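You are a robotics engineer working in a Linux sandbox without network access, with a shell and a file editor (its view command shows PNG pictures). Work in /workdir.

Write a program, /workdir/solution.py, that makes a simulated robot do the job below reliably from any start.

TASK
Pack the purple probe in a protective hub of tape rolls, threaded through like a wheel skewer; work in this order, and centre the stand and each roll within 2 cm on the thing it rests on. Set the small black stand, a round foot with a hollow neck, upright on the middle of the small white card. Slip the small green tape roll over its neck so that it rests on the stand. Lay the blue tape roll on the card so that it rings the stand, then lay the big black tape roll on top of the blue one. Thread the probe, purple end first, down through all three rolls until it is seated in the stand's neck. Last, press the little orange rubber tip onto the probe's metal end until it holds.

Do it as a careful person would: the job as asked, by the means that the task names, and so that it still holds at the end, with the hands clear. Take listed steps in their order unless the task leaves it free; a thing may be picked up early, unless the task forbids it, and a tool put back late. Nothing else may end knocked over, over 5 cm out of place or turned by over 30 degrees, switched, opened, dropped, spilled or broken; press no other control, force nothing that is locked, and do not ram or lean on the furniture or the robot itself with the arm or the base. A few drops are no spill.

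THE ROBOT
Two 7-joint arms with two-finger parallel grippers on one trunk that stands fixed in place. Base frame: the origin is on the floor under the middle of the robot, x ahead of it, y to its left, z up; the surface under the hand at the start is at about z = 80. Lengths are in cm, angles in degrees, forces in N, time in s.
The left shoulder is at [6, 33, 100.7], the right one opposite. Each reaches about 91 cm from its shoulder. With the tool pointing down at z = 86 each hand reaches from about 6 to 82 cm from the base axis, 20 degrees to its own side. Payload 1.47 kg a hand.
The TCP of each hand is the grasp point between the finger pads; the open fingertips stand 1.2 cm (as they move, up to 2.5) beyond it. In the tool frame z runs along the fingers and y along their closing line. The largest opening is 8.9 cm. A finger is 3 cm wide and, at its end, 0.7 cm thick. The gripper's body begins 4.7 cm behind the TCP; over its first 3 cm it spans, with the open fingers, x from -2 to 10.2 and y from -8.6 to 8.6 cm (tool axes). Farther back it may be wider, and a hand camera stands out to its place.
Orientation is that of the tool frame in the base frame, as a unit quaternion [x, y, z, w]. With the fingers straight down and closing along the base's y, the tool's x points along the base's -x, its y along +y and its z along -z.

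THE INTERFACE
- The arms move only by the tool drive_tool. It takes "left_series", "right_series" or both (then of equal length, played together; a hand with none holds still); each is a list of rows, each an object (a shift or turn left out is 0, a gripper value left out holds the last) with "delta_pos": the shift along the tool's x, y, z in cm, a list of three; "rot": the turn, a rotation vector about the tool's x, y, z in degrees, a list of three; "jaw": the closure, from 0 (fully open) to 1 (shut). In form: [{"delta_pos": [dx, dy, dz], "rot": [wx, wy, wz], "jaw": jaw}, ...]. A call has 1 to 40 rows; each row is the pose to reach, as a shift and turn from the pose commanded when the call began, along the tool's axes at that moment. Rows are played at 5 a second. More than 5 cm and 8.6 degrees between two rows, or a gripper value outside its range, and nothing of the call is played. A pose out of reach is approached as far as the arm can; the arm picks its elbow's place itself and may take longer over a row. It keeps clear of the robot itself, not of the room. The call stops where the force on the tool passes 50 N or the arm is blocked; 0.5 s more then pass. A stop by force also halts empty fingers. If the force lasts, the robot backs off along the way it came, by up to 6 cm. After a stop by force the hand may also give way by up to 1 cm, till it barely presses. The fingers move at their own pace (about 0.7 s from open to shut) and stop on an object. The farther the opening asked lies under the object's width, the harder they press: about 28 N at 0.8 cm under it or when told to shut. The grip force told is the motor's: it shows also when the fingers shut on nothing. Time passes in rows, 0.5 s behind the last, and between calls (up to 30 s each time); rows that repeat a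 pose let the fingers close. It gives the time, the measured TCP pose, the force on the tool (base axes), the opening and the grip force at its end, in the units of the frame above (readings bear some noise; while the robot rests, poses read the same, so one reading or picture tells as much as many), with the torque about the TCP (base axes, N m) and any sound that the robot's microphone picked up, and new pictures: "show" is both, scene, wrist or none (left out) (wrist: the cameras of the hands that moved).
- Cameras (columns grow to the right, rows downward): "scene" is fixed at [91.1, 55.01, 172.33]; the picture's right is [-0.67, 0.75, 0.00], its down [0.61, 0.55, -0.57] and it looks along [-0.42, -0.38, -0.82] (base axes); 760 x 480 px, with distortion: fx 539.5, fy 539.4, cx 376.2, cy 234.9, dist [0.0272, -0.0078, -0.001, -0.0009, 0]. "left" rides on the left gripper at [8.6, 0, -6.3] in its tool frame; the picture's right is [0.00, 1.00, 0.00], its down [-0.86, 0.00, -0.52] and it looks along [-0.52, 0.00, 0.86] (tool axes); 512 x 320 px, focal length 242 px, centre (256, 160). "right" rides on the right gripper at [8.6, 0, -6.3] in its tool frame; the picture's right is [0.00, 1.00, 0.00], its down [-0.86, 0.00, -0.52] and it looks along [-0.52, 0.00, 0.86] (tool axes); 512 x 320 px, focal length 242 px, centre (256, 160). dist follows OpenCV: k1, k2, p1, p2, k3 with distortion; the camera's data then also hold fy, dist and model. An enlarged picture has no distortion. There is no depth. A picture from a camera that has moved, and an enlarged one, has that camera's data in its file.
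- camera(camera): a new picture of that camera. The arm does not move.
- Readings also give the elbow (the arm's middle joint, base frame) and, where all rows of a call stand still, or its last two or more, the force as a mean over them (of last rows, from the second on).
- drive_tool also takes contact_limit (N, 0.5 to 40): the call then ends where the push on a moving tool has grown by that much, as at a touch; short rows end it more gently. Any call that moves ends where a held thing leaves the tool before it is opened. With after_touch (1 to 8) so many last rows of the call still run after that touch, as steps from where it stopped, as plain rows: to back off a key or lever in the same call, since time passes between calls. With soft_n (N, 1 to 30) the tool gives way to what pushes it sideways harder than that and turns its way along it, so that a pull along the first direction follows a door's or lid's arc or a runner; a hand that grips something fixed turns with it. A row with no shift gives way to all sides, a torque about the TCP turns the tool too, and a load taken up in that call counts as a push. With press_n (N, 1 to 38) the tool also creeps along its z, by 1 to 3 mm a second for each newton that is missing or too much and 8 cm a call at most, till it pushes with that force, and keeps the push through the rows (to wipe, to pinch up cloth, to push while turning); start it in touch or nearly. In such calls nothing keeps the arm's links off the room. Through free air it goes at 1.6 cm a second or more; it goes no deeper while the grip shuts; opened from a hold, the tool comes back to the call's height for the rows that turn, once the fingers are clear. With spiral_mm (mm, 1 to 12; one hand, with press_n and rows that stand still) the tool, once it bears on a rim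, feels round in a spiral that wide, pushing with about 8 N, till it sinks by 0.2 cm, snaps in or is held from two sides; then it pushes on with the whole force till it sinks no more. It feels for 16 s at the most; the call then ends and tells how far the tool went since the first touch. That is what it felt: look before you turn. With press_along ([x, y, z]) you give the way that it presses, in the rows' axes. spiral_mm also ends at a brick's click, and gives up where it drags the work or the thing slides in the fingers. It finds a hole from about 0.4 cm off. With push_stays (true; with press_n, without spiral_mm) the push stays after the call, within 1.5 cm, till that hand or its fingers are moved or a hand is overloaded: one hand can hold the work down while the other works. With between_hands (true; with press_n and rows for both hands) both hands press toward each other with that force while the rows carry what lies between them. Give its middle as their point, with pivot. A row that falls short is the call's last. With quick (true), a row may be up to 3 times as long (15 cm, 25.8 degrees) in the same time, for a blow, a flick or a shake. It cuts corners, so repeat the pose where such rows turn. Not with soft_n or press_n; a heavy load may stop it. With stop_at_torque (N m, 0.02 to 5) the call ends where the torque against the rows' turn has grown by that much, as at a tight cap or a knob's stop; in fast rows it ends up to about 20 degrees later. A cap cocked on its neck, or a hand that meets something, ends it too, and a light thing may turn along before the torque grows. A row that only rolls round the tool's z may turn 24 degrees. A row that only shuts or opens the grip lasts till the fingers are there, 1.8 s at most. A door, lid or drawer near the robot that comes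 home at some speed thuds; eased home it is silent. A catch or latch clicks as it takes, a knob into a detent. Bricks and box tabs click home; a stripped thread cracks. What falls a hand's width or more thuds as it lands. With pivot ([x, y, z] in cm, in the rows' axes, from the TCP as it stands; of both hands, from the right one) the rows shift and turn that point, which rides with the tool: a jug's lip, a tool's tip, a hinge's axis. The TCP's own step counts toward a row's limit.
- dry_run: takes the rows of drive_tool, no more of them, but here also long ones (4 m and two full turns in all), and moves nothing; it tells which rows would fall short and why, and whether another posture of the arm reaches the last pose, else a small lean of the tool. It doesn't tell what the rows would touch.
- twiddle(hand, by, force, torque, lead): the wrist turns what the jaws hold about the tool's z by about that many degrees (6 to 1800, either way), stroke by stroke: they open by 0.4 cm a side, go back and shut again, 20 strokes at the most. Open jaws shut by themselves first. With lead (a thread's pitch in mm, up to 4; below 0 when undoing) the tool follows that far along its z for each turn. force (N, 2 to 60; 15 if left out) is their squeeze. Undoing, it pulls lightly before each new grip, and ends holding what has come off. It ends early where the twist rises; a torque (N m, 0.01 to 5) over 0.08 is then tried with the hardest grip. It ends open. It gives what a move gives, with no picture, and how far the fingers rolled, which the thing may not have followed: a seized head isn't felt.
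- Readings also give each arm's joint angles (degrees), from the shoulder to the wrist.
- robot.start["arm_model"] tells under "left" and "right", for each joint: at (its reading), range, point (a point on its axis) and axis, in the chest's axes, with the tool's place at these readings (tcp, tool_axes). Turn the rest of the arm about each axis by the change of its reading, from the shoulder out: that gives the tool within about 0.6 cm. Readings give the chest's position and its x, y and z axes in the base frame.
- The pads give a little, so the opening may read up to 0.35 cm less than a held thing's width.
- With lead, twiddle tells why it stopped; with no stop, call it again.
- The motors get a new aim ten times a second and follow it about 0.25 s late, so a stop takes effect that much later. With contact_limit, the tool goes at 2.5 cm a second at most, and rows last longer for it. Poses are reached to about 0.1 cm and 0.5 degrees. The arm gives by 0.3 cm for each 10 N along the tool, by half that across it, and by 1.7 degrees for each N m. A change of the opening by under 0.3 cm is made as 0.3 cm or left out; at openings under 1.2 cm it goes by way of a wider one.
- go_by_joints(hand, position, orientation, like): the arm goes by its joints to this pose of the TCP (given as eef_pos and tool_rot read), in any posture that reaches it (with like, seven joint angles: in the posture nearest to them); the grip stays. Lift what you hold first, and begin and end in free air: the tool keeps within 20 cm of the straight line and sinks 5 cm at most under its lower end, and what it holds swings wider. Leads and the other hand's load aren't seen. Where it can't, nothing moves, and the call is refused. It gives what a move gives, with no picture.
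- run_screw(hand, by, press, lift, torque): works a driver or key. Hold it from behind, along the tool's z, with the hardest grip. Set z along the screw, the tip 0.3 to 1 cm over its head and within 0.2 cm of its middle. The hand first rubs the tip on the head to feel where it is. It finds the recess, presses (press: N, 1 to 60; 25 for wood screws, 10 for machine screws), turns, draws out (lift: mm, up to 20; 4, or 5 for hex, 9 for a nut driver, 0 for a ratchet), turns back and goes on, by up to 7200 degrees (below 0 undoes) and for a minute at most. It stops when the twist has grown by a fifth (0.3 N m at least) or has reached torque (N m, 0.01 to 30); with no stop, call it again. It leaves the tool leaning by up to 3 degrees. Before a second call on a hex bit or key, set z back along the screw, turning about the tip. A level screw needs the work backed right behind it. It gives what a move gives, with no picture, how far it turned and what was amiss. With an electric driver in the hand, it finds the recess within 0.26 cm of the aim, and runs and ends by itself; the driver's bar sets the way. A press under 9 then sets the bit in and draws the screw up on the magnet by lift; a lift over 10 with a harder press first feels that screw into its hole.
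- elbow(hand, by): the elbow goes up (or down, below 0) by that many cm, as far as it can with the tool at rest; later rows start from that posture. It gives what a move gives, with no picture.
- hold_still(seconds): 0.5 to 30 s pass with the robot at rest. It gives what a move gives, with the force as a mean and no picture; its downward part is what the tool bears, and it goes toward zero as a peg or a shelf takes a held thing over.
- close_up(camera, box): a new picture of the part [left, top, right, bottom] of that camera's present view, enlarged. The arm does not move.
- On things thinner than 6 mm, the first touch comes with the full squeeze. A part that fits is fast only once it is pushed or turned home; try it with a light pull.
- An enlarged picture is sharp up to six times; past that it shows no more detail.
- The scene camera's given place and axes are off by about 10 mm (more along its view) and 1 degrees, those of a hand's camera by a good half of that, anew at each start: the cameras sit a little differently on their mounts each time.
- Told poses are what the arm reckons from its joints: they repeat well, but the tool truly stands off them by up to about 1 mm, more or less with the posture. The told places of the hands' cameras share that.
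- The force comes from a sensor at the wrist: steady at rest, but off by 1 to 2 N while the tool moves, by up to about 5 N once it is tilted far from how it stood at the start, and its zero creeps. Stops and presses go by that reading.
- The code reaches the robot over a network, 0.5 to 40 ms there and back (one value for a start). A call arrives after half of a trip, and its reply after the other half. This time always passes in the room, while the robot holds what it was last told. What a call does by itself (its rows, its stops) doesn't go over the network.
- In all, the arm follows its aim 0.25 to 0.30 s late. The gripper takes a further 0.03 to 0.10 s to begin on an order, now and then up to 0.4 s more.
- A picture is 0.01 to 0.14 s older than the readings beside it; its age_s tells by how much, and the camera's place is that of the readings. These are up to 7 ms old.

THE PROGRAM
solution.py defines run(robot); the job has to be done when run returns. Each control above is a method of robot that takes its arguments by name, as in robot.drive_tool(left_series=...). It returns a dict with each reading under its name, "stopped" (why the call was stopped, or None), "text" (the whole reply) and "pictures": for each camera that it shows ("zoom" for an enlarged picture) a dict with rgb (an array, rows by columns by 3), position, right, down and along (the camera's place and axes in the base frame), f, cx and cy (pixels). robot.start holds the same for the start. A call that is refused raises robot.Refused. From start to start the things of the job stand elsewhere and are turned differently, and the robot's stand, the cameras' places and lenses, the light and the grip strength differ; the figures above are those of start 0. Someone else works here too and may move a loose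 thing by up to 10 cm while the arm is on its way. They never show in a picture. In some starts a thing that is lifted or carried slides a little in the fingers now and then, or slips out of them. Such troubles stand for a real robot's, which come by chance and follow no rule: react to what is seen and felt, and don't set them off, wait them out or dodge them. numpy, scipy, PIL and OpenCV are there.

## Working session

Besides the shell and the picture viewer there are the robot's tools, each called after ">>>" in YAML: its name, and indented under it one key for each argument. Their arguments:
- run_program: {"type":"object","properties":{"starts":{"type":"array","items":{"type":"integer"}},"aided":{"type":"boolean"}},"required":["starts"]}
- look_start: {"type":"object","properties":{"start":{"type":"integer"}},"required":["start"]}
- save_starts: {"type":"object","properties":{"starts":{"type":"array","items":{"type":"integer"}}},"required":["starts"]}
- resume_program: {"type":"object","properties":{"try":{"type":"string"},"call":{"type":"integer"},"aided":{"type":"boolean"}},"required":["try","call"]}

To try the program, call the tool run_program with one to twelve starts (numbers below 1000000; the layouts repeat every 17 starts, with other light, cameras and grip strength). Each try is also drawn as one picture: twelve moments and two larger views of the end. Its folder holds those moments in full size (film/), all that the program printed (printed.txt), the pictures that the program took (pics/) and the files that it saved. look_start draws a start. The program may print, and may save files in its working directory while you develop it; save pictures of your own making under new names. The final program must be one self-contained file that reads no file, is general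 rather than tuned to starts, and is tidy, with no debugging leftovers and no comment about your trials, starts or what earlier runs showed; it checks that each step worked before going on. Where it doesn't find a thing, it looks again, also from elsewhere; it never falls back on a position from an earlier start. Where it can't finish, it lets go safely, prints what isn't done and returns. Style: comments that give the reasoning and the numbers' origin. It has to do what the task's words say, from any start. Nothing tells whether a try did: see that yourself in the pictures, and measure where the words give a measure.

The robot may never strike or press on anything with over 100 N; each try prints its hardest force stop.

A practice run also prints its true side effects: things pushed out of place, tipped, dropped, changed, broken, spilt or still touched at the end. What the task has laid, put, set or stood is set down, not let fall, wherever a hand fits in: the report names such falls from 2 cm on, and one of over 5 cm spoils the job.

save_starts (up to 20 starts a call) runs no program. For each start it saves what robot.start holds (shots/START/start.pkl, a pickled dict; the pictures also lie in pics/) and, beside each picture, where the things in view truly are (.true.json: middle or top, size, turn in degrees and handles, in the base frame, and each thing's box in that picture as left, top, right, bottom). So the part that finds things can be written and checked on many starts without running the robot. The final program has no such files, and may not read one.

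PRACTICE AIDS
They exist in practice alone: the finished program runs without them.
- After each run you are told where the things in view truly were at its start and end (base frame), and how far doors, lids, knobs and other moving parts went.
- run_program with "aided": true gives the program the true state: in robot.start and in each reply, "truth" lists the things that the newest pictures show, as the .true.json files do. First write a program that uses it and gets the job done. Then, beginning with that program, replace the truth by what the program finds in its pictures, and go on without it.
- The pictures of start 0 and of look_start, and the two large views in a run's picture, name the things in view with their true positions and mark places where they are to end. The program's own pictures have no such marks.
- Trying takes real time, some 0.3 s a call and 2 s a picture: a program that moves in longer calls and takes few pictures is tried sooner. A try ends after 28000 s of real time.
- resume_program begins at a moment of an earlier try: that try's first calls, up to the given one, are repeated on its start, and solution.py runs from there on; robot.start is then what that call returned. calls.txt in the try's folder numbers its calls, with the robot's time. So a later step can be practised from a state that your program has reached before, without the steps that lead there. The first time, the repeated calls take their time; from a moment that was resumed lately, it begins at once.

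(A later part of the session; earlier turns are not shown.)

View /workdir/pics/a.png

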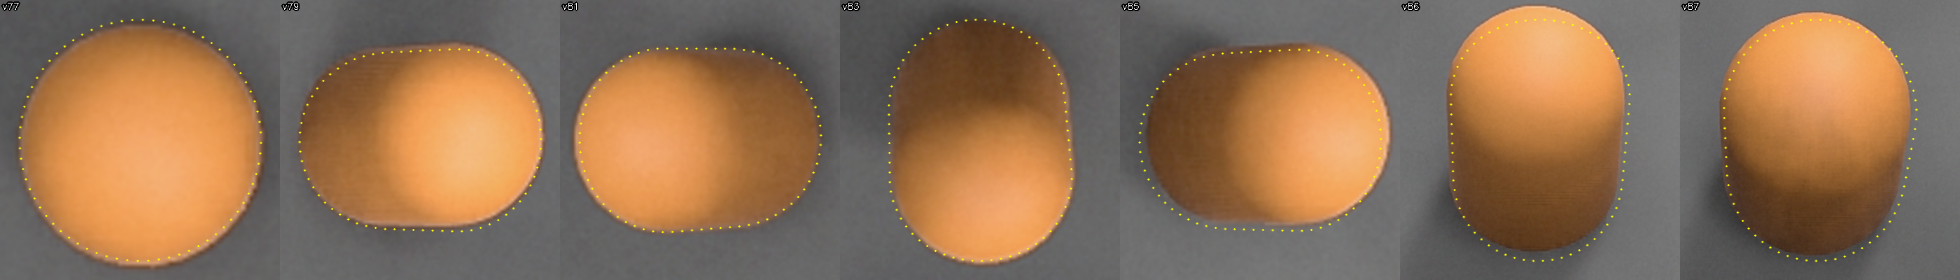

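```bash
cd /workdir; ls; ls runs | tail -5; cat dev/src/a_geometry.py dev/src/b_things.py dev/src/c_vision.py
```

```text
dev
pics
runs
shots
solution.py
start0
031_start114
031_start115
031_start116
031_start117
032_start13
"""Pack the touch probe in a hub of tape rolls.

Every thing is found by fitting its outline to camera pictures. Each step of the job is a loop:
look, take the thing, look at it in the fingers, measure where it goes, set it down by feel, and
look whether it is there. Lengths are in cm, angles in degrees, forces in N.
"""
from contextlib import suppress
from itertools import chain, product

import cv2
import numpy as np
from scipy.optimize import least_squares
from scipy.spatial.transform import Rotation

# ---------------------------------------------------------------------------- geometry

X, _, UP = np.eye(3)
TOOL_DOWN = np.diag([-1.0, 1.0, -1.0])


def rot(vector):
    return cv2.Rodrigues(np.radians(np.asarray(vector, float)))[0]


def rotvec(R):
    return Rotation.from_matrix(R).as_rotvec(degrees=True)


def norm(v):
    return np.linalg.norm(v, axis=-1)


def unit(v):
    return v / np.maximum(norm(v), 1e-9)[..., None]


def wrap(angle):
    return (angle + 180) % 360 - 180


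def heading(v):
    return np.degrees(np.arctan2(v[1], v[0]))


def angle(a, b):
    return np.degrees(np.arctan2(norm(np.cross(a, b)), a @ b))


def swing(a, b):
    """The shortest turn that takes direction a to direction b."""
    return rot(unit(np.cross(a, b)) * angle(a, b))


def attitude(yaw, tilt=0.0):
    """Fingers down, then tilted about their closing line; above 0 the camera comes out on top."""
    return rot([0, 0, yaw]) @ TOOL_DOWN @ rot([0, tilt, 0])


def yaw_and_lean(R):
    """Split a tool orientation into attitude(yaw) and the rotation vector that follows it."""
    plumb = swing(R[:, 2], -UP) @ R
    return heading(plumb[:, 1]) - 90, rotvec(plumb.T @ R)


class Pose:
    """A place and an orientation. A thing's pose has its origin under it and z along its axis."""

    def __init__(self, p=(0, 0, 0), R=np.eye(3)):
        self.p, self.R = np.array(p, float), R

    def __matmul__(self, other):
        return Pose(self.to_world(other.p), self.R @ other.R)

    def __add__(self, shift):
        return Pose(self.p + shift, self.R)

    @property
    def axis(self):
        return self.R[:, 2]

    @property
    def inverse(self):
        return Pose(-self.p @ self.R, self.R.T)

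    def along(self, distance):
        return self.p + distance * self.axis

    def to_world(self, points):
        return points @ self.R.T + self.p

    def to_local(self, points):
        return (points - self.p) @ self.R


def laid_flat(pose, z):
    """The pose set upright on level z."""
    return Pose([*pose.p[:2], z], rot([0, 0, heading(pose.R[:, 0])]))


class Solid:
    """Boxes (two corners) and tubes about z (bottom, top, inner and outer radius) in one frame."""

    def __init__(self, boxes=(), tubes=()):
        self.boxes, self.tubes = [np.array(box, float) for box in boxes], tubes

    def distance(self, points):
        """How far each point lies outside; below 0 inside."""
        r, h = np.hypot(points[..., 0], points[..., 1]), points[..., 2]
        gaps = [np.maximum(low - points, points - high) for low, high in self.boxes]
        gaps += [np.stack([np.maximum(h0 - h, h - h1), np.maximum(r0 - r if r0 else -r1, r - r1)], -1)
                 for h0, h1, r0, r1 in self.tubes]
        return np.min([norm(np.maximum(g, 0)) + np.minimum(g.max(-1), 0) for g in gaps], axis=0)


def turned(profile, count=64):
    """Points on the circles of a turned part, from (height, radius) pairs."""
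    a = np.linspace(0, 2 * np.pi, count, endpoint=False)
    return np.vstack([np.c_[r * np.cos(a), r * np.sin(a), np.full(count, h)] for h, r in profile])


# ---------------------------------------------------------------------------- the things

# What stands out at an outline, from white-balanced red, green and blue. The glossy purple barrel
# darkens toward its edges, so its shade is a ratio.
SHADES = {
    "light": lambda r, g, b: (r + g + b) / 3,
    "dark": lambda r, g, b: -(r + g + b) / 3,
    "white": lambda r, g, b: 2 * np.min([r, g, b], axis=0) - np.max([r, g, b], axis=0),
    "core": lambda r, g, b: r,
    "hole": lambda r, g, b: -r,
    "green": lambda r, g, b: g - (r + b) / 2,
    "blue": lambda r, g, b: b - r,
    "purple": lambda r, g, b: 50 * np.tanh(6 * (np.minimum(r, b) - g) / (r + g + b + 30)),
    "bare": lambda r, g, b: -SHADES["purple"](r, g, b),
    "orange": lambda r, g, b: 0.4 * r - b,
}

# Hues that mark a thing from afar, as ratios, so that they hold in any brightness.
HUES = {
    "purple": lambda r, g, b: np.minimum(r, b) > 1.25 * g + 4,
    "orange": lambda r, g, b: (r > 1.35 * g + 4) & (g > 1.25 * b),
    "green": lambda r, g, b: g > 1.15 * np.maximum(r, b) + 3,
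    "blue": lambda r, g, b: (b > 1.5 * r + 4) & (g > r),
    "cardboard": lambda r, g, b: (r > g) & (r < 1.35 * g) & (g > 1.15 * b + 3),
    "red": lambda r, g, b: (r > 2 * g + 10) & (g < 1.25 * b + 5),
}


BARREL = 9.2  # length of the probe's purple part


class Outline:
    """The convex hull of some points of a thing, as it appears in a picture.

    That shade is higher inside it; with the shade None it may be lighter or darker than what is
    around it. Below the height `root` it merges with the next part and shows no edge. An outline
    that is often faint has a `weight` under 1.
    """

    def __init__(self, points, shade, root=-1.0, weight=1.0):
        self.points, self.shade, self.root, self.weight = points, shade, root, weight


class Grip:
    """A way to take a thing: the pads meet it `height` up its axis and `offset` beside it, where it
    is `width` thick. The fingers come at it opened to `opening`, at one of the `tilts` from its axis.
    A `makeshift` grip only serves to move the thing out of a tight place."""

    def __init__(self, height, width, opening, offset=0.0, tilts=(0,), makeshift=False):
        self.height, self.width, self.opening = height, width, opening
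        self.offset, self.tilts, self.makeshift = offset, tilts, makeshift


class Thing:
    """A thing's shape, and where it is.

    It is picked out from afar by its `hue` or by its `rings`, circles on its top, each of which is
    (radius, shade, weight).
    """

    def __init__(self, name, solid, outlines, rings=(), hue=None, grips=()):
        self.name, self.solid, self.outlines = name, solid, outlines
        self.rings, self.hue, self.grips = rings, hue, grips
        self.points = np.vstack([outline.points for outline in outlines])
        self.height = self.points[:, 2].max()
        self.radius = norm(self.points[:, :2]).max()
        self.skin = turned([(h, r) for h0, h1, _, r in solid.tubes
                            for h in np.linspace(h0, h1, int(h1 - h0) + 2)], 20) if solid.tubes else None
        self.pose = None  # None while its place is not known
        self.last_place = None

    def middle(self, pose=None):
        return (pose or self.pose).along(self.height / 2)

    def top(self):
        return self.pose.along(self.height)

    def about(self, middle, axis):
        return Pose(middle - self.height / 2 * axis, swing(UP, axis))

    def lose(self, pose=None):
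        """Give up its pose, but keep where to begin the search."""
        if pose or self.pose:
            self.last_place, self.pose = self.middle(pose), None


def tape_roll(name, height, bore, radius, shade, *grips):
    core = bore + 0.31
    outlines = [Outline(turned([(height, bore)]), "hole"), Outline(turned([(height, core)]), "core"),
                Outline(turned([(0, radius), (height, radius)]), shade)]
    # Only the want of blue outside its core tells the black roll from the blue one.
    tape = [(radius, shade, 1), (core, shade, -1)] if shade else [(core, "blue", 1)]
    return Thing(name, Solid(tubes=[(0, height, bore, radius)]), outlines,
                 [(bore, "hole", 1), (core, "core", 1)] + tape, shade or "cardboard", grips)


def make_things():
    """The sizes were measured on the parts; the card is a 5 x 3 inch index card."""
    corners = np.array([[x, y, 0.1] for x in (-6.36, 6.36) for y in (-3.82, 3.82)])
    card = Thing("card", Solid(boxes=[[(-6.35, -3.81, 0), (6.35, 3.81, 0.1)]]), [Outline(corners, "light")])
    # The stand may be near the turntable or at arm's length, so the hand may lean in to it.
    stand = Thing("stand", Solid(tubes=[(0, 1.0, 0, 3.4), (1.0, 5.5, 1.0, 1.35)]),
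                  [Outline(turned([(5.5, 0.99)]), "dark"),
                   Outline(turned([(1.4, 1.34), (5.42, 1.34), (5.5, 1.26)]), None, root=1.5, weight=0.7),
                   Outline(turned([(0, 3.39), (1.03, 3.39)]), None, weight=0.5)],
                  [(1.0, "dark", 1)],
                  grips=[Grip(4.0, 2.7, 5.5, tilts=(0, -15, -25, -35)), Grip(4.0, 2.7, 5.5, tilts=(65,))])
    # A roll that has fallen may lean on the hub or stand on its rim, and is then taken aslant.
    aslant = dict(tilts=(20, -20, 45, -45), makeshift=True)
    # The second grip takes the green roll by what stands out over the blue one.
    green = tape_roll("green roll", 1.9, 1.72, 3.1, "green", Grip(1.65, 6.2, 8.9),
                      Grip(2.6, 6.2, 7.6, makeshift=True), Grip(1.9, 6.2, 8.9, **aslant))
    # The big rolls are wider than the hand opens and are taken by the wall. The blue one is held
    # by its upper 0.7 cm only, since the inner finger can go no lower than the green roll's top.
    blue = tape_roll("blue roll", 2.5, 3.79, 5.6, "blue",
                     Grip(2.95, 2.05, 4.0, offset=4.55), Grip(2.6, 2.05, 4.0, offset=4.55, **aslant))
    black = tape_roll("black roll", 4.8, 3.78, 5.75, None,
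                      Grip(3.45, 2.2, 4.2, offset=4.6), Grip(4.4, 2.2, 4.2, offset=4.6, **aslant))
    # The probe is held high on its barrel, which keeps the fingers over the rolls once it is seated,
    # and nearly crosswise: at a tilt of 49 the camera would see it end on.
    probe = Thing("probe", Solid(tubes=[(0, BARREL, 0, 0.8), (BARREL, 11.8, 0, 0.5), (11.8, 12.8, 0, 0.4)]),
                  [Outline(turned([(0, 0.72), (0.08, 0.795), (BARREL - 0.15, 0.795), (BARREL, 0.65)]), "purple"),
                   Outline(turned([(BARREL, 0.5)]), "bare", weight=0.5),
                   Outline(turned([(BARREL, 0.5), (11.75, 0.5), (12.68, 0.4), (12.8, 0.28)]), None,
                           root=BARREL + 0.1, weight=0.4)],
                  hue="purple",
                  grips=[Grip(8.1, 1.6, 4.0, tilts=(72, 65))]
                  + [Grip(height, width, width + 2.2, tilts=(90, 57, 123, -57, -123), makeshift=True)
                     for height, width in ((7.5, 1.6), (11.0, 1.0), (2.5, 1.6))])
    dome = [(1.38 + 0.78 * np.sin(a), 0.1 + 0.7 * np.cos(a)) for a in np.linspace(0, np.pi / 2, 10)]
    tip = Thing("rubber tip", Solid(tubes=[(0, 1.6, 0, 0.8), (1.6, 2.15, 0, 0.3)]),
                [Outline(turned([(0, 0.78), (0.09, 0.8)] + dome), "orange")], hue="orange",
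                grips=[Grip(1.45, 1.55, 3.5, tilts=(0, -15, -25)), Grip(0.8, 1.55, 3.5, tilts=(65, 57)),
                       Grip(0.8, 1.55, 3.5, tilts=(90, -90, 115, -115, -65), makeshift=True)])
    return card, stand, green, blue, black, probe, tip


# What is built onto the bench, measured from the point of the bench top under the red stop knob:
# the knob, its control box, the turntable with its frame and test piece, the meter, the weights,
# the sample bars, and whatever stands farther back.
KNOB_HEIGHT = 8.6
FIXTURES = [
    (Solid(tubes=[(0, 9.6, 0, 2.2)],
           boxes=[[(-7.8, -3.4, 0), (9.2, 21.6, 6.0)], [(-3, 3, 0), (9.2, 21.6, 7.2)],
                  [(3.7, -35, 0), (20, -15, 1.5)], [(7.5, -31, 0), (18, -19, 17)],
                  [(-8.3, -69.5, 0), (7, -48.9, 6.0)], [(-5.5, -68, 0), (7, -50, 7.2)],
                  [(-8, -98, 0), (-2.5, -74.5, 7.5)], [(-7, 27.5, 0), (18, 62, 4.5)],
                  [(18, -120, 0), (60, 80, 40)]]), Pose()),
    (Solid(tubes=[(9.8, 12, 0, 11.2)]), Pose([11.1, -24.9, 0])),
]
BENCH_FRONT = 36  # how far the bench's front edge is before the knob
FREE_SPOTS = np.array([(x, y, 0.0) for x in range(-31, -10, 3) for y in range(-78, 22, 3)])  # on its open part


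# ---------------------------------------------------------------------------- seeing


def white_balance(rgb):
    """Gains that make the picture's commonest hue, the grey of bench and floor, neutral."""
    pixels = rgb.reshape(-1, 3).astype(np.float32)
    pixels = pixels[(pixels.min(1) > 25) & (pixels.max(1) < 200)]
    return 1 / np.median(pixels / pixels.mean(1, keepdims=True), axis=0)


class Camera:
    """A pinhole camera, whose frame has the picture's right, down and along as axes.

    `blockers` are the solids that may hide things from it, each with its pose.
    """

    def __init__(self, pose, picture, blockers=()):
        self.pose, self.blockers = pose, blockers
        self.focal = picture["f"]
        self.centre = np.array([picture["cx"], picture["cy"]]) - 0.5
        self.size = np.array(picture["rgb"].shape[1::-1])

    def project(self, points):
        local = self.pose.to_local(points)
        return self.centre + self.focal * local[..., :2] / np.maximum(local[..., 2:], 0.5)

    def scale(self, points):
        """Pixels per cm at these points."""
        return self.focal / np.maximum(self.pose.to_local(points)[..., 2], 0.5)

    def rays(self, pixels):
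        flat = (pixels - self.centre) / self.focal
        return np.concatenate([flat, np.ones_like(flat[..., :1])], -1) @ self.pose.R.T

    def on_level(self, pixels, z):
        rays = self.rays(pixels)
        return self.pose.p + rays * (z - self.pose.p[2]) / np.minimum(rays[..., 2:], -1e-3)

    def shows(self, points, thing, pose, alone=False):
        """Which of these points of a thing at that pose lie in the picture with nothing in front;
        `alone` leaves all other things out."""
        pixels = self.project(points)
        steps = np.geomspace(0.1, 0.8 * norm(self.pose.p - points[0]), 60)[:, None]
        sight = points[:, None] + unit(self.pose.p - points)[:, None] * steps
        shown = np.all((pixels > 3) & (pixels < self.size - 4), axis=-1)
        shown &= thing.solid.distance(pose.to_local(sight)).min(1) > -0.06
        for solid, place in self.blockers:
            if solid is not thing.solid and not alone:
                shown &= solid.distance(place.to_local(sight)).min(1) > 0.03
        return shown


def told_pose(picture):
    axes = np.column_stack([picture[name] for name in ("right", "down", "along")])
    return Pose(picture["position"], Rotation.from_matrix(axes).as_matrix())


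class View(Camera):
    """A picture with its camera; `mount` is where the camera truly is, seen from its told pose."""

    def __init__(self, picture, gains, mount=Pose(), blockers=()):
        self.told = told_pose(picture)
        super().__init__(self.told @ mount, picture, blockers)
        self.rgb = picture["rgb"].astype(np.float32) * gains
        self.shades = {}

    def shade(self, name):
        """That shade over the whole picture, and the grain of its slope."""
        if name not in self.shades:
            image = cv2.GaussianBlur(SHADES[name](*cv2.split(self.rgb)), (0, 0), 0.8)
            self.shades[name] = image, 0.15 + 1.5 * np.median(np.abs(np.diff(image)))
        return self.shades[name]


def sample(image, pixels):
    return cv2.remap(image, pixels.astype(np.float32), None, cv2.INTER_LINEAR,
                     borderMode=cv2.BORDER_REPLICATE)


def trace(view, points, count=72):
    """Places spread evenly round the hull of the points as seen, and its outward normals."""
    hull = points[cv2.convexHull(view.project(points).astype(np.float32), returnPoints=False)[:, 0]]
    hull = np.vstack([hull, hull[:1]])
    steps = np.diff(view.project(hull), axis=0)
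    run = np.r_[0, np.cumsum(norm(steps))]
    at = (np.arange(count) + 0.5) * run[-1] / count
    side = np.clip(np.searchsorted(run, at) - 1, 0, max(len(steps) - 1, 0))
    places = np.column_stack([np.interp(at, run, coordinate) for coordinate in hull.T])
    return places, unit(steps[side])[:, ::-1] * [1, -1]


def find_edges(thing, pose, view, reach):
    """Look up to `reach` to both sides of the thing's outlines for the steepest edge.

    Gives, for each place that is in view: the place, the normal of the plane through the camera
    and the edge, the pixels per cm there, how far the edge stands out of the grain (0 to 1), and
    the outline's weight.
    """
    found = []
    for outline in thing.outlines:
        places, normals = trace(view, pose.to_world(outline.points))
        shown = view.shows(places, thing, pose) & (pose.to_local(places)[:, 2] > outline.root)
        if not shown.any():
            continue
        places, normals = places[shown], normals[shown]
        image, grain = view.shade(outline.shade or "light")
        pixels, scale, tangents = view.project(places), view.scale(places), normals[:, ::-1] * [1, -1]
        step = np.maximum(reach * scale / 14, 0.25)
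        offsets = np.arange(-15, 16) * step[:, None]
        lines = pixels[:, None] + offsets[..., None] * normals[:, None]
        profile = np.mean([sample(image, lines + k * tangents[:, None]) for k in (-1.5, 0, 1.5)], axis=0)
        fall = (profile[:, :-2] - profile[:, 2:]) / np.minimum(2 * step, 2)[:, None]
        fall = np.maximum(fall, 0) if outline.shade else np.abs(fall)
        peak = np.argmax(fall * np.hanning(41)[6:-6], axis=1)[:, None]
        near = np.abs(np.arange(29) - peak) * step[:, None] <= np.maximum(step, 1.5)[:, None]
        height = np.take_along_axis(fall, peak, 1)
        crest = np.maximum(fall - 0.5 * height, 0) * near + 1e-9
        edge = pixels + normals * ((crest * offsets[:, 1:-1]).sum(1) / crest.sum(1))[:, None]
        planes = unit(np.cross(view.rays(edge), view.rays(edge + tangents)))
        clear = np.clip(height[:, 0] / grain / 2 - 0.75, 0, 1)
        found.append((places, planes, scale, clear, np.full(len(places), outline.weight)))
    return [np.concatenate(part) for part in zip(*found)] or [np.zeros((0, 3))] * 2 + [np.zeros(0)] * 3


def fit(thing, seed, views, slack, reach=0.6, axes=np.eye(3)):
    """Move the thing from the seed pose till its outlines lie on the edges in the views.

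    `slack` tells how far the seed may be off: three shifts and three turns about `axes`. Gives the
    pose, and the share of the outline in view that has an edge on it.
    """
    basis = np.kron(np.eye(2), axes) * np.r_[slack[:3], np.radians(slack[3:])]
    pivot, change, pose = thing.middle(seed), np.zeros(6), seed
    for width in np.geomspace(reach, 0.1, 6):
        edges = [find_edges(thing, pose, view, width) for view in views]
        places, planes, scale, clear, weight = (np.concatenate(part) for part in zip(*edges))
        if len(places) < 15 * len(views):
            return seed, 0.0
        eyes = np.concatenate([np.tile(view.pose.p, (len(e[0]), 1)) for view, e in zip(views, edges)])
        misses = np.sum(planes * (places - eyes), axis=1)
        slopes = np.c_[planes, np.cross(places - thing.middle(pose), planes)] @ basis
        misses -= slopes @ change
        tolerance = np.maximum(0.3 * width, 0.8 / scale)
        # Neighbouring places err together, so each counts as if it were 0.4 mm and a pixel off.
        trust = weight * clear / (0.04 ** 2 + 1 / scale ** 2)
        for _ in range(4):
            weights = trust / (1 + ((misses + slopes @ change) / tolerance) ** 2) ** 2
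            change = -np.linalg.solve(slopes.T * weights @ slopes + np.eye(6), slopes.T * weights @ misses)
        motion = basis @ change
        turn = rot(np.degrees(motion[3:]))
        pose = Pose(pivot + motion[:3] + turn @ (seed.p - pivot), turn @ seed.R)
    on_edge = np.abs(misses + slopes @ change) < np.maximum(0.06, 1 / scale)
    if norm(change) > 4:
        return seed, 0.0
    return pose, float(np.average(clear * on_edge, weights=weight))


def agreement(thing, pose, views):
    """The mean share over views from several places; the arm's errors shift each by some 0.1 cm."""
    return np.mean([fit(thing, pose, [view], [0.1, 0.1, 0.1, 0.3, 0.3, 0.3], 0.3)[1] for view in views])
```

```bash
cd /workdir; cat dev/src/d_spot.py dev/src/e_arm.py
```

```text
def level_grid(low, high, z, cell):
    xs, ys = np.meshgrid(np.arange(low[0], high[0], cell), np.arange(low[1], high[1], cell))
    return np.dstack([xs, ys, np.full_like(xs, z)])


def from_above(view, shade, grid):
    """A shade redrawn on a level grid, with grain 0 and no slope where the picture doesn't reach."""
    pixels = view.project(grid)
    inside = np.all((pixels > 0) & (pixels < view.size - 1), axis=-1)
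    if not inside.any():
        return np.zeros(inside.shape, np.float32), inside
    spacing = norm(grid[0, 1] - grid[0, 0]) * np.median(view.scale(grid[inside]))
    return sample(cv2.GaussianBlur(view.shade(shade)[0], (0, 0), 0.35 * spacing), pixels), inside


def downhill(image, floor):
    """Where the image falls off to, as x and y of a vector that is near 1 long if it is steep."""
    slopes = -np.array(np.gradient(image))[::-1]
    return slopes / (np.hypot(*slopes) + floor)


def ring_seeds(thing, view, low, high, z):
    """Upright poses on level z where the picture slopes the way of the thing's rings, best first."""
    cell, score = 0.2, 0
    grid = level_grid(low - thing.radius, high + thing.radius, z + thing.height, cell)
    for radius, shade, weight in thing.rings:
        image, inside = from_above(view, shade, grid)
        down_x, down_y = downhill(image, 1.5) * inside
        reach = int(radius / cell) + 2
        dy, dx = np.mgrid[-reach:reach + 1, -reach:reach + 1]
        band = np.maximum(1 - np.abs(np.hypot(dx, dy) - radius / cell), 0)
        band /= band.sum() * np.maximum(np.hypot(dx, dy), 1)
        score += weight * (cv2.filter2D(down_x, -1, band * dx) + cv2.filter2D(down_y, -1, band * dy))
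    peaks = (score == cv2.dilate(score, np.ones((11, 11)))) & (score > 0.25)
    seeds = [Pose(top - thing.height * UP) for top in grid[peaks][np.argsort(-score[peaks])[:60]]]
    return [seed for seed in seeds if view.shows(seed.to_world(thing.outlines[0].points), thing, seed).mean() > 0.4]


def outline_seeds(thing, view, place):
    """Poses of any tilt within 10 cm of the place that suit the picture's slopes, best first.

    Each attitude is drawn once and slid over the picture, which amounts to a turn about the camera.
    """
    span, found = int(10 * view.scale(place)), []
    slopes = {shade: np.pad(downhill(cv2.GaussianBlur(view.shade(shade or "light")[0], (0, 0), 1.5), 0.5),
                            ((0, 0), (span, span), (span, span)))
              for shade in (outline.shade for outline in thing.outlines)}
    for axis, rise in product(fan((0, 1), (20, 6), (40, 12), (60, 16), (80, 18), (112, 18)), (-1, 1.5, 4)):
        pose, falls = thing.about(place + rise * UP, axis), []
        for outline in thing.outlines:
            places, normals = trace(view, pose.to_world(outline.points), 24)
            shown = view.shows(places, thing, pose, alone=True) & (pose.to_local(places)[:, 2] > outline.root)
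            for (u, v), normal in zip(view.project(places[shown]).round().astype(int), normals[shown]):
                down_x, down_y = slopes[outline.shade][:, v:v + 2 * span:2, u:u + 2 * span:2]
                fall = float(normal[0]) * down_x + float(normal[1]) * down_y
                falls.append(fall if outline.shade else np.abs(fall) - 0.3)
        if falls:
            score = np.sum(falls, axis=0) / np.sqrt(len(falls))
            slide = 2 * np.array(np.unravel_index(score.argmax(), score.shape))[::-1] - span
            pixel = view.project(thing.middle(pose))
            turn = swing(view.rays(pixel), view.rays(pixel + slide))
            found.append((score.max(), Pose(view.pose.p, turn) @ (pose + -view.pose.p)))
    return [pose for _, pose in sorted(found, key=lambda item: -item[0])]


def patches(view, hue, z, least, most):
    """Patches of that hue with an area between the bounds, as points on level z, largest first."""
    mask = HUES[hue](*cv2.split(cv2.GaussianBlur(view.rgb, (0, 0), 0.8))).astype(np.uint8)
    count, labels = cv2.connectedComponents(cv2.morphologyEx(mask, cv2.MORPH_CLOSE, np.ones((3, 3))))
    found = []
    for label in np.flatnonzero(np.bincount(labels.ravel(), minlength=count)[1:] > 12) + 1:
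        points = view.on_level(np.argwhere(labels == label)[:, ::-1], z)
        area = np.sum(view.scale(points) ** -2.0)
        if least < area < most:
            found.append((area, points))
    return [points for _, points in sorted(found, key=lambda item: -item[0])]


def coloured(thing, view, z):
    """Patches of the thing's hue, from a tenth of its size as seen from the side to five times that."""
    side = 2 * thing.radius * thing.height
    return patches(view, thing.hue, z + thing.radius, 0.1 * side, 5 * side)


def probe_seeds(probe, view, z):
    """The probe lying along each purple patch, either way round, with its barrel on the patch."""
    seeds = []
    for points in coloured(probe, view, z):
        middle = points.mean(0)
        line = np.linalg.svd(points - middle, full_matrices=False)[2][0]
        for axis in (line, -line):
            ends = np.percentile((points - middle) @ axis, [0.5, 99.5])
            seeds.append(probe.about(middle + (ends.mean() + (probe.height - BARREL) / 2) * axis, axis))
    return seeds


def fan(*cones):
    """Directions spread round cones about the upright, each given as (tilt, count)."""
    return [rot([0, 0, 360 * k / count]) @ rot([0, tilt, 0]) @ UP for tilt, count in cones for k in range(count)]


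def meeting_point(views, bundles, guess):
    """Where the views' bundles of rays meet; the guess decides what they leave open."""
    across = [np.eye(3) - np.outer(ray, ray) for ray in (unit(rays.mean(0)) for rays in bundles)]
    return np.linalg.solve(sum(across) + 0.002 * np.eye(3),
                           sum(a @ view.pose.p for a, view in zip(across, views)) + 0.002 * guess)


def common_line(bundles):
    """The direction of a rod: each bundle of rays spans a plane that holds it."""
    planes = [np.linalg.svd(rays, full_matrices=False)[2][2] for rays in bundles]
    return np.linalg.svd(np.array(planes))[2][2]


def card_seeds(view, low, high, z):
    """White rectangles of the card's size. The higher cuts part it from the floor behind it."""
    cell = 0.2
    grid = level_grid(low - 8, high + 8, z, cell)
    image, inside = from_above(view, "white", grid)
    seeds = []
    for cut in np.linspace(*np.percentile(image[inside], [20, 99.8]), 7)[2:-1] if inside.any() else []:
        white = (inside & (image > cut)).astype(np.uint8)
        for contour in cv2.findContours(white, cv2.RETR_EXTERNAL, cv2.CHAIN_APPROX_NONE)[0]:
            middle, (length, width), turn = cv2.minAreaRect(contour)
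            if length < width:
                length, width, turn = width, length, turn + 90
            if abs(length * cell - 12.7) < 1.2 and abs(width * cell - 7.6) < 1.2:
                seeds.append(Pose(grid[0, 0] + cell * np.r_[middle, 0], rot([0, 0, turn])))
    return seeds


# ---------------------------------------------------------------------------- the arms

OPEN = 8.9  # the largest opening


class Setback(Exception):
    """An attempt came to nothing; a fresh look may put it right."""


class NoRoom(Setback):
    """No hand gets at a place."""


def finger_reach(width):
    """How far the fingertips stand beyond the TCP; the linkage draws them back as it opens."""
    return np.interp(width, [1.8, 2.7, 4.4, 6.2, 7.6, OPEN], [2.5, 2.47, 2.37, 2.05, 1.7, 1.22])


def finger_boxes(width):
    """Pad, rib, link and knuckle of both fingers, in the tool frame."""
    y, z = width / 2, finger_reach(width)
    parts = [(y + 0.7, z - 0.8, z), (y + 1.3, z - 4.3, z - 0.8), (y + 3, z - 6.3, z - 3.8),
             (min(y + 5.3, 8.8), -10, z - 6.3)]
    return [[(-1.5, min(side * y, side * back), z0), (1.5, max(side * y, side * back), z1)]
            for back, z0, z1 in parts for side in (1, -1)]


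# Palm, motor housing, cable box and camera, in the tool frame.
BODY_BOXES = [[(-2.4, -5.3, -8), (2.4, 5.3, -4.7)], [(-4, -5.3, -24), (4, 5.3, -8)],
              [(-5.8, -1.5, -12.8), (-3.3, 1.5, -8.2)], [(2, -2.5, -10), (11.2, 2.5, -5)]]


def hand_skin(width):
    """Points about 1.5 cm apart on the surface of the hand."""
    skin = []
    for low, high in np.array(finger_boxes(width) + BODY_BOXES):
        lines = [np.linspace(a, b, int((b - a) // 1.8) + 2) for a, b in zip(low, high)]
        grid = np.stack(np.meshgrid(*lines), -1).reshape(-1, 3)
        skin.append(grid[np.any((grid == low) | (grid == high), axis=1)])
    return np.vstack(skin)


def between(start, goal, step, long_way=False):
    """Poses along a straight line, at most `step` and 7 degrees apart (a row allows 5 and 8.6)."""
    (yaw, lean), (goal_yaw, goal_lean) = yaw_and_lean(start.R), yaw_and_lean(goal.R)
    turn = wrap(goal_yaw - yaw)
    turn -= 360 * np.sign(turn) * long_way
    count = int(max(norm(goal.p - start.p) / step, np.hypot(turn, norm(goal_lean - lean)) / 7)) + 1
    return [Pose(start.p + t * (goal.p - start.p), attitude(yaw + t * turn) @ rot(lean + t * (goal_lean - lean)))
            for t in np.arange(1, count + 1) / count]


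class Arm:
    """One arm with its gripper and its camera."""

    def __init__(self, job, name):
        self.job, self.name, self.side = job, name, 1 if name == "left" else -1
        start = job.robot.start
        model, chest = start["arm_model"][name], np.array(start["chest position"])
        self.model_angles, self.limits = np.array(model["at"]), np.array(model["range"])
        self.model_points, self.model_axes = np.array(model["point"]) + chest, unit(np.array(model["axis"]))
        self.model_tool = Pose(model["tcp"] + chest, Rotation.from_matrix(np.transpose(model["tool_axes"])).as_matrix())
        self.lens = start["pictures"][name]
        self.gains = white_balance(self.lens["rgb"])
        self.camera_seat = self.pose.inverse @ told_pose(self.lens)
        self.mount = Pose()
        self.load = None  # the thing in the fingers
        self.grip = None  # how it was taken
        self.in_hand = None  # its pose in the tool frame

    def reading(self, name):
        return np.array(self.job.reply[f"{self.name}_{name}"], float)

    @property
    def pose(self):
        return Pose(self.reading("eef_pos"), Rotation.from_quat(self.reading("tool_rot")).as_matrix())

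    @property
    def carried(self):
        return self.pose @ self.in_hand

    @property
    def width(self):
        return float(self.reading("width"))

    # -- kinematics

    def forward(self, joints):
        """The tool's pose at these joint angles, and its motion per radian of each joint."""
        carried, points, axes = Pose(), [], []
        for point, axis, change in zip(self.model_points, self.model_axes, joints - self.model_angles):
            points.append(carried.to_world(point))
            axes.append(carried.R @ axis)
            turn = rot(axis * change)
            carried = carried @ Pose(point - turn @ point, turn)
        tool = carried @ self.model_tool
        return tool, np.c_[np.cross(axes, tool.p - np.array(points)), 20 * np.array(axes)].T

    def solve(self, pose, joints, free=range(7)):
        """The joint angles that reach the pose by the least change from these, or None.

        With all joints free this is how the arm itself follows rows.
        """
        joints, free = np.array(joints, float), list(free)
        for _ in range(25):
            tool, slopes = self.forward(joints)
            miss = np.r_[pose.p - tool.p, 20 * cv2.Rodrigues(pose.R @ tool.R.T)[0].ravel()]
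            if norm(miss) < 0.15:
                return joints
            slopes = slopes[:, free]
            change = np.degrees(np.linalg.solve(slopes.T @ slopes + np.eye(len(free)), slopes.T @ miss))
            joints[free] += change * min(1, 25 / np.abs(change).max())
        return None

    def posture(self, pose):
        """The joint angles that reach the pose with the elbow up (third joint at 0), or None."""
        bearing = heading(pose.along(-25) - self.model_points[0])
        roll = self.side * (yaw_and_lean(pose.R)[0] - bearing) - 180
        joints = self.solve(pose, [-self.side * bearing, 0, 0, 100, 0, 80, roll], free=[0, 1, 3, 4, 5, 6])
        return None if joints is None else wrap(joints)

    def strain(self, joints):
        """0 for an easy posture. It grows as the arm swings across the trunk, as the elbow straightens
        or folds tight, as the wrist straightens, and toward the ends of the joints' ranges."""
        if joints is None or np.any(np.abs(joints - self.limits.mean(1)) > np.diff(self.limits)[:, 0] / 2 - 3):
            return np.inf
        excess = [(joints[0] - 65) / 12, (55 - joints[3]) / 15, (joints[3] - 145) / 20, (abs(joints[4]) - 100) / 40,
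                  (35 - joints[5]) / 25, (joints[5] - 150) / 15, (abs(joints[6]) - 125) / 25]
        return float(np.sum(np.maximum(excess, 0) ** 2))

    def follow(self, path, joints=None):
        """The joint angles in which these rows would end, or None if the arm can't keep to them."""
        joints = self.reading("joint angles") if joints is None else joints
        for pose in path:
            joints = self.solve(pose, joints)
            if self.strain(joints) == np.inf:
                return None
        return joints

    # -- moving

    def drive(self, path, **options):
        """Play these poses as rows. Tells whether that went through without a stop.

        The arm takes 0.7 s to come to rest and a picture may be 0.14 s old, while a call waits only
        0.5 s; so the last row is held for two more.
        """
        path = path + path[-1:] * 2
        for first in range(0, len(path), 40):
            base = self.pose.inverse
            rows = [{"delta_pos": (base @ pose).p.tolist(), "rot": rotvec((base @ pose).R).tolist()}
                    for pose in path[first:first + 40]]
            self.job.reply = self.job.robot.drive_tool(**{f"{self.name}_series": rows}, **options)
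            self.check_load()
            if self.job.reply["stopped"]:
                return False
        return True

    def line(self, goal, step=1.5, **options):
        return self.drive(between(self.pose, goal, step), **options)

    def feel(self, goal, force):
        """Creep toward the goal till something pushes back that hard. Tells whether it did."""
        return not self.line(goal, step=0.25, contact_limit=force)

    def line_up(self, goal):
        """A move lands only to 0.1 cm but is read to 0.01, so mend one that lands wide."""
        self.line(goal)
        for _ in range(3):
            miss = goal.p - self.pose.p
            if norm(miss[:2]) > 0.06:
                self.line(self.pose + 0.6 * miss)

    def swing_to(self, goal):
        """Go by the joints: into the posture with the elbow up, or else into any."""
        joints = self.posture(goal)
        for like in ([] if joints is None else [{"like": joints.tolist()}]) + [{}]:
            with suppress(self.job.robot.Refused):
                self.job.reply = self.job.robot.go_by_joints(
                    hand=self.name, position=goal.p.tolist(),
                    orientation=Rotation.from_matrix(goal.R).as_quat().tolist(), **like)
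                return self.check_load()
        raise Setback(f"the {self.name} arm finds no way")

    def jaw(self, width):
        rows = [{"jaw": float(np.clip(1 - width / OPEN, 0, 1))}] * 2
        self.job.reply = self.job.robot.drive_tool(**{f"{self.name}_series": rows})

    def check_load(self):
        """Fingers that are told to shut close up as soon as their load is gone."""
        if self.load and self.width < 0.6 * self.grip.width:
            thing, self.load = self.load, None
            thing.lose(self.carried)
            self.jaw(self.grip.opening)
            raise Setback(f"the {thing.name} slipped out of the fingers")

    # -- seeing

    def own_blockers(self, tool):
        fingers = [(Solid(boxes=finger_boxes(self.width)), tool)]
        return fingers + ([(self.load.solid, tool @ self.in_hand)] if self.load else [])

    def camera(self, tool):
        """The hand's camera as it would be with the tool at that pose."""
        return Camera(tool @ self.camera_seat @ self.mount, self.lens, self.own_blockers(tool) + self.job.solids())

    def aimed_at(self, point, R, distance, off_axis=25.0):
        """The tool pose that puts the point that far from the camera, and that many degrees from
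        the fingers' direction. The picture's middle is at 31, and the fingers begin at 39."""
        return Pose(point - R @ (self.camera_seat.p + distance * rot([0, -off_axis, 0]) @ UP), R)

    def snap(self, points=None):
        """A picture, enlarged around these points if any are given."""
        camera, robot = self.camera(self.pose), self.job.robot
        zoom = 1
        if points is not None:
            pixels = np.clip(camera.project(points), 0, camera.size)
            low, high = pixels.min(0), pixels.max(0)
            margin = 0.7 * camera.scale(points.mean(0))
            zoom = min(6, (camera.size / (high - low + 2 * margin)).min())
        if zoom < 1.2:
            picture = robot.camera(camera=self.name)["pictures"][self.name]
        else:
            size = camera.size / zoom
            corner = np.clip((low + high - size) / 2, 0, camera.size - size)
            box = np.r_[corner, corner + size].round().astype(int).tolist()
            picture = robot.close_up(camera=self.name, box=box)["pictures"]["zoom"]
        return View(picture, self.gains, self.mount, camera.blockers)
```

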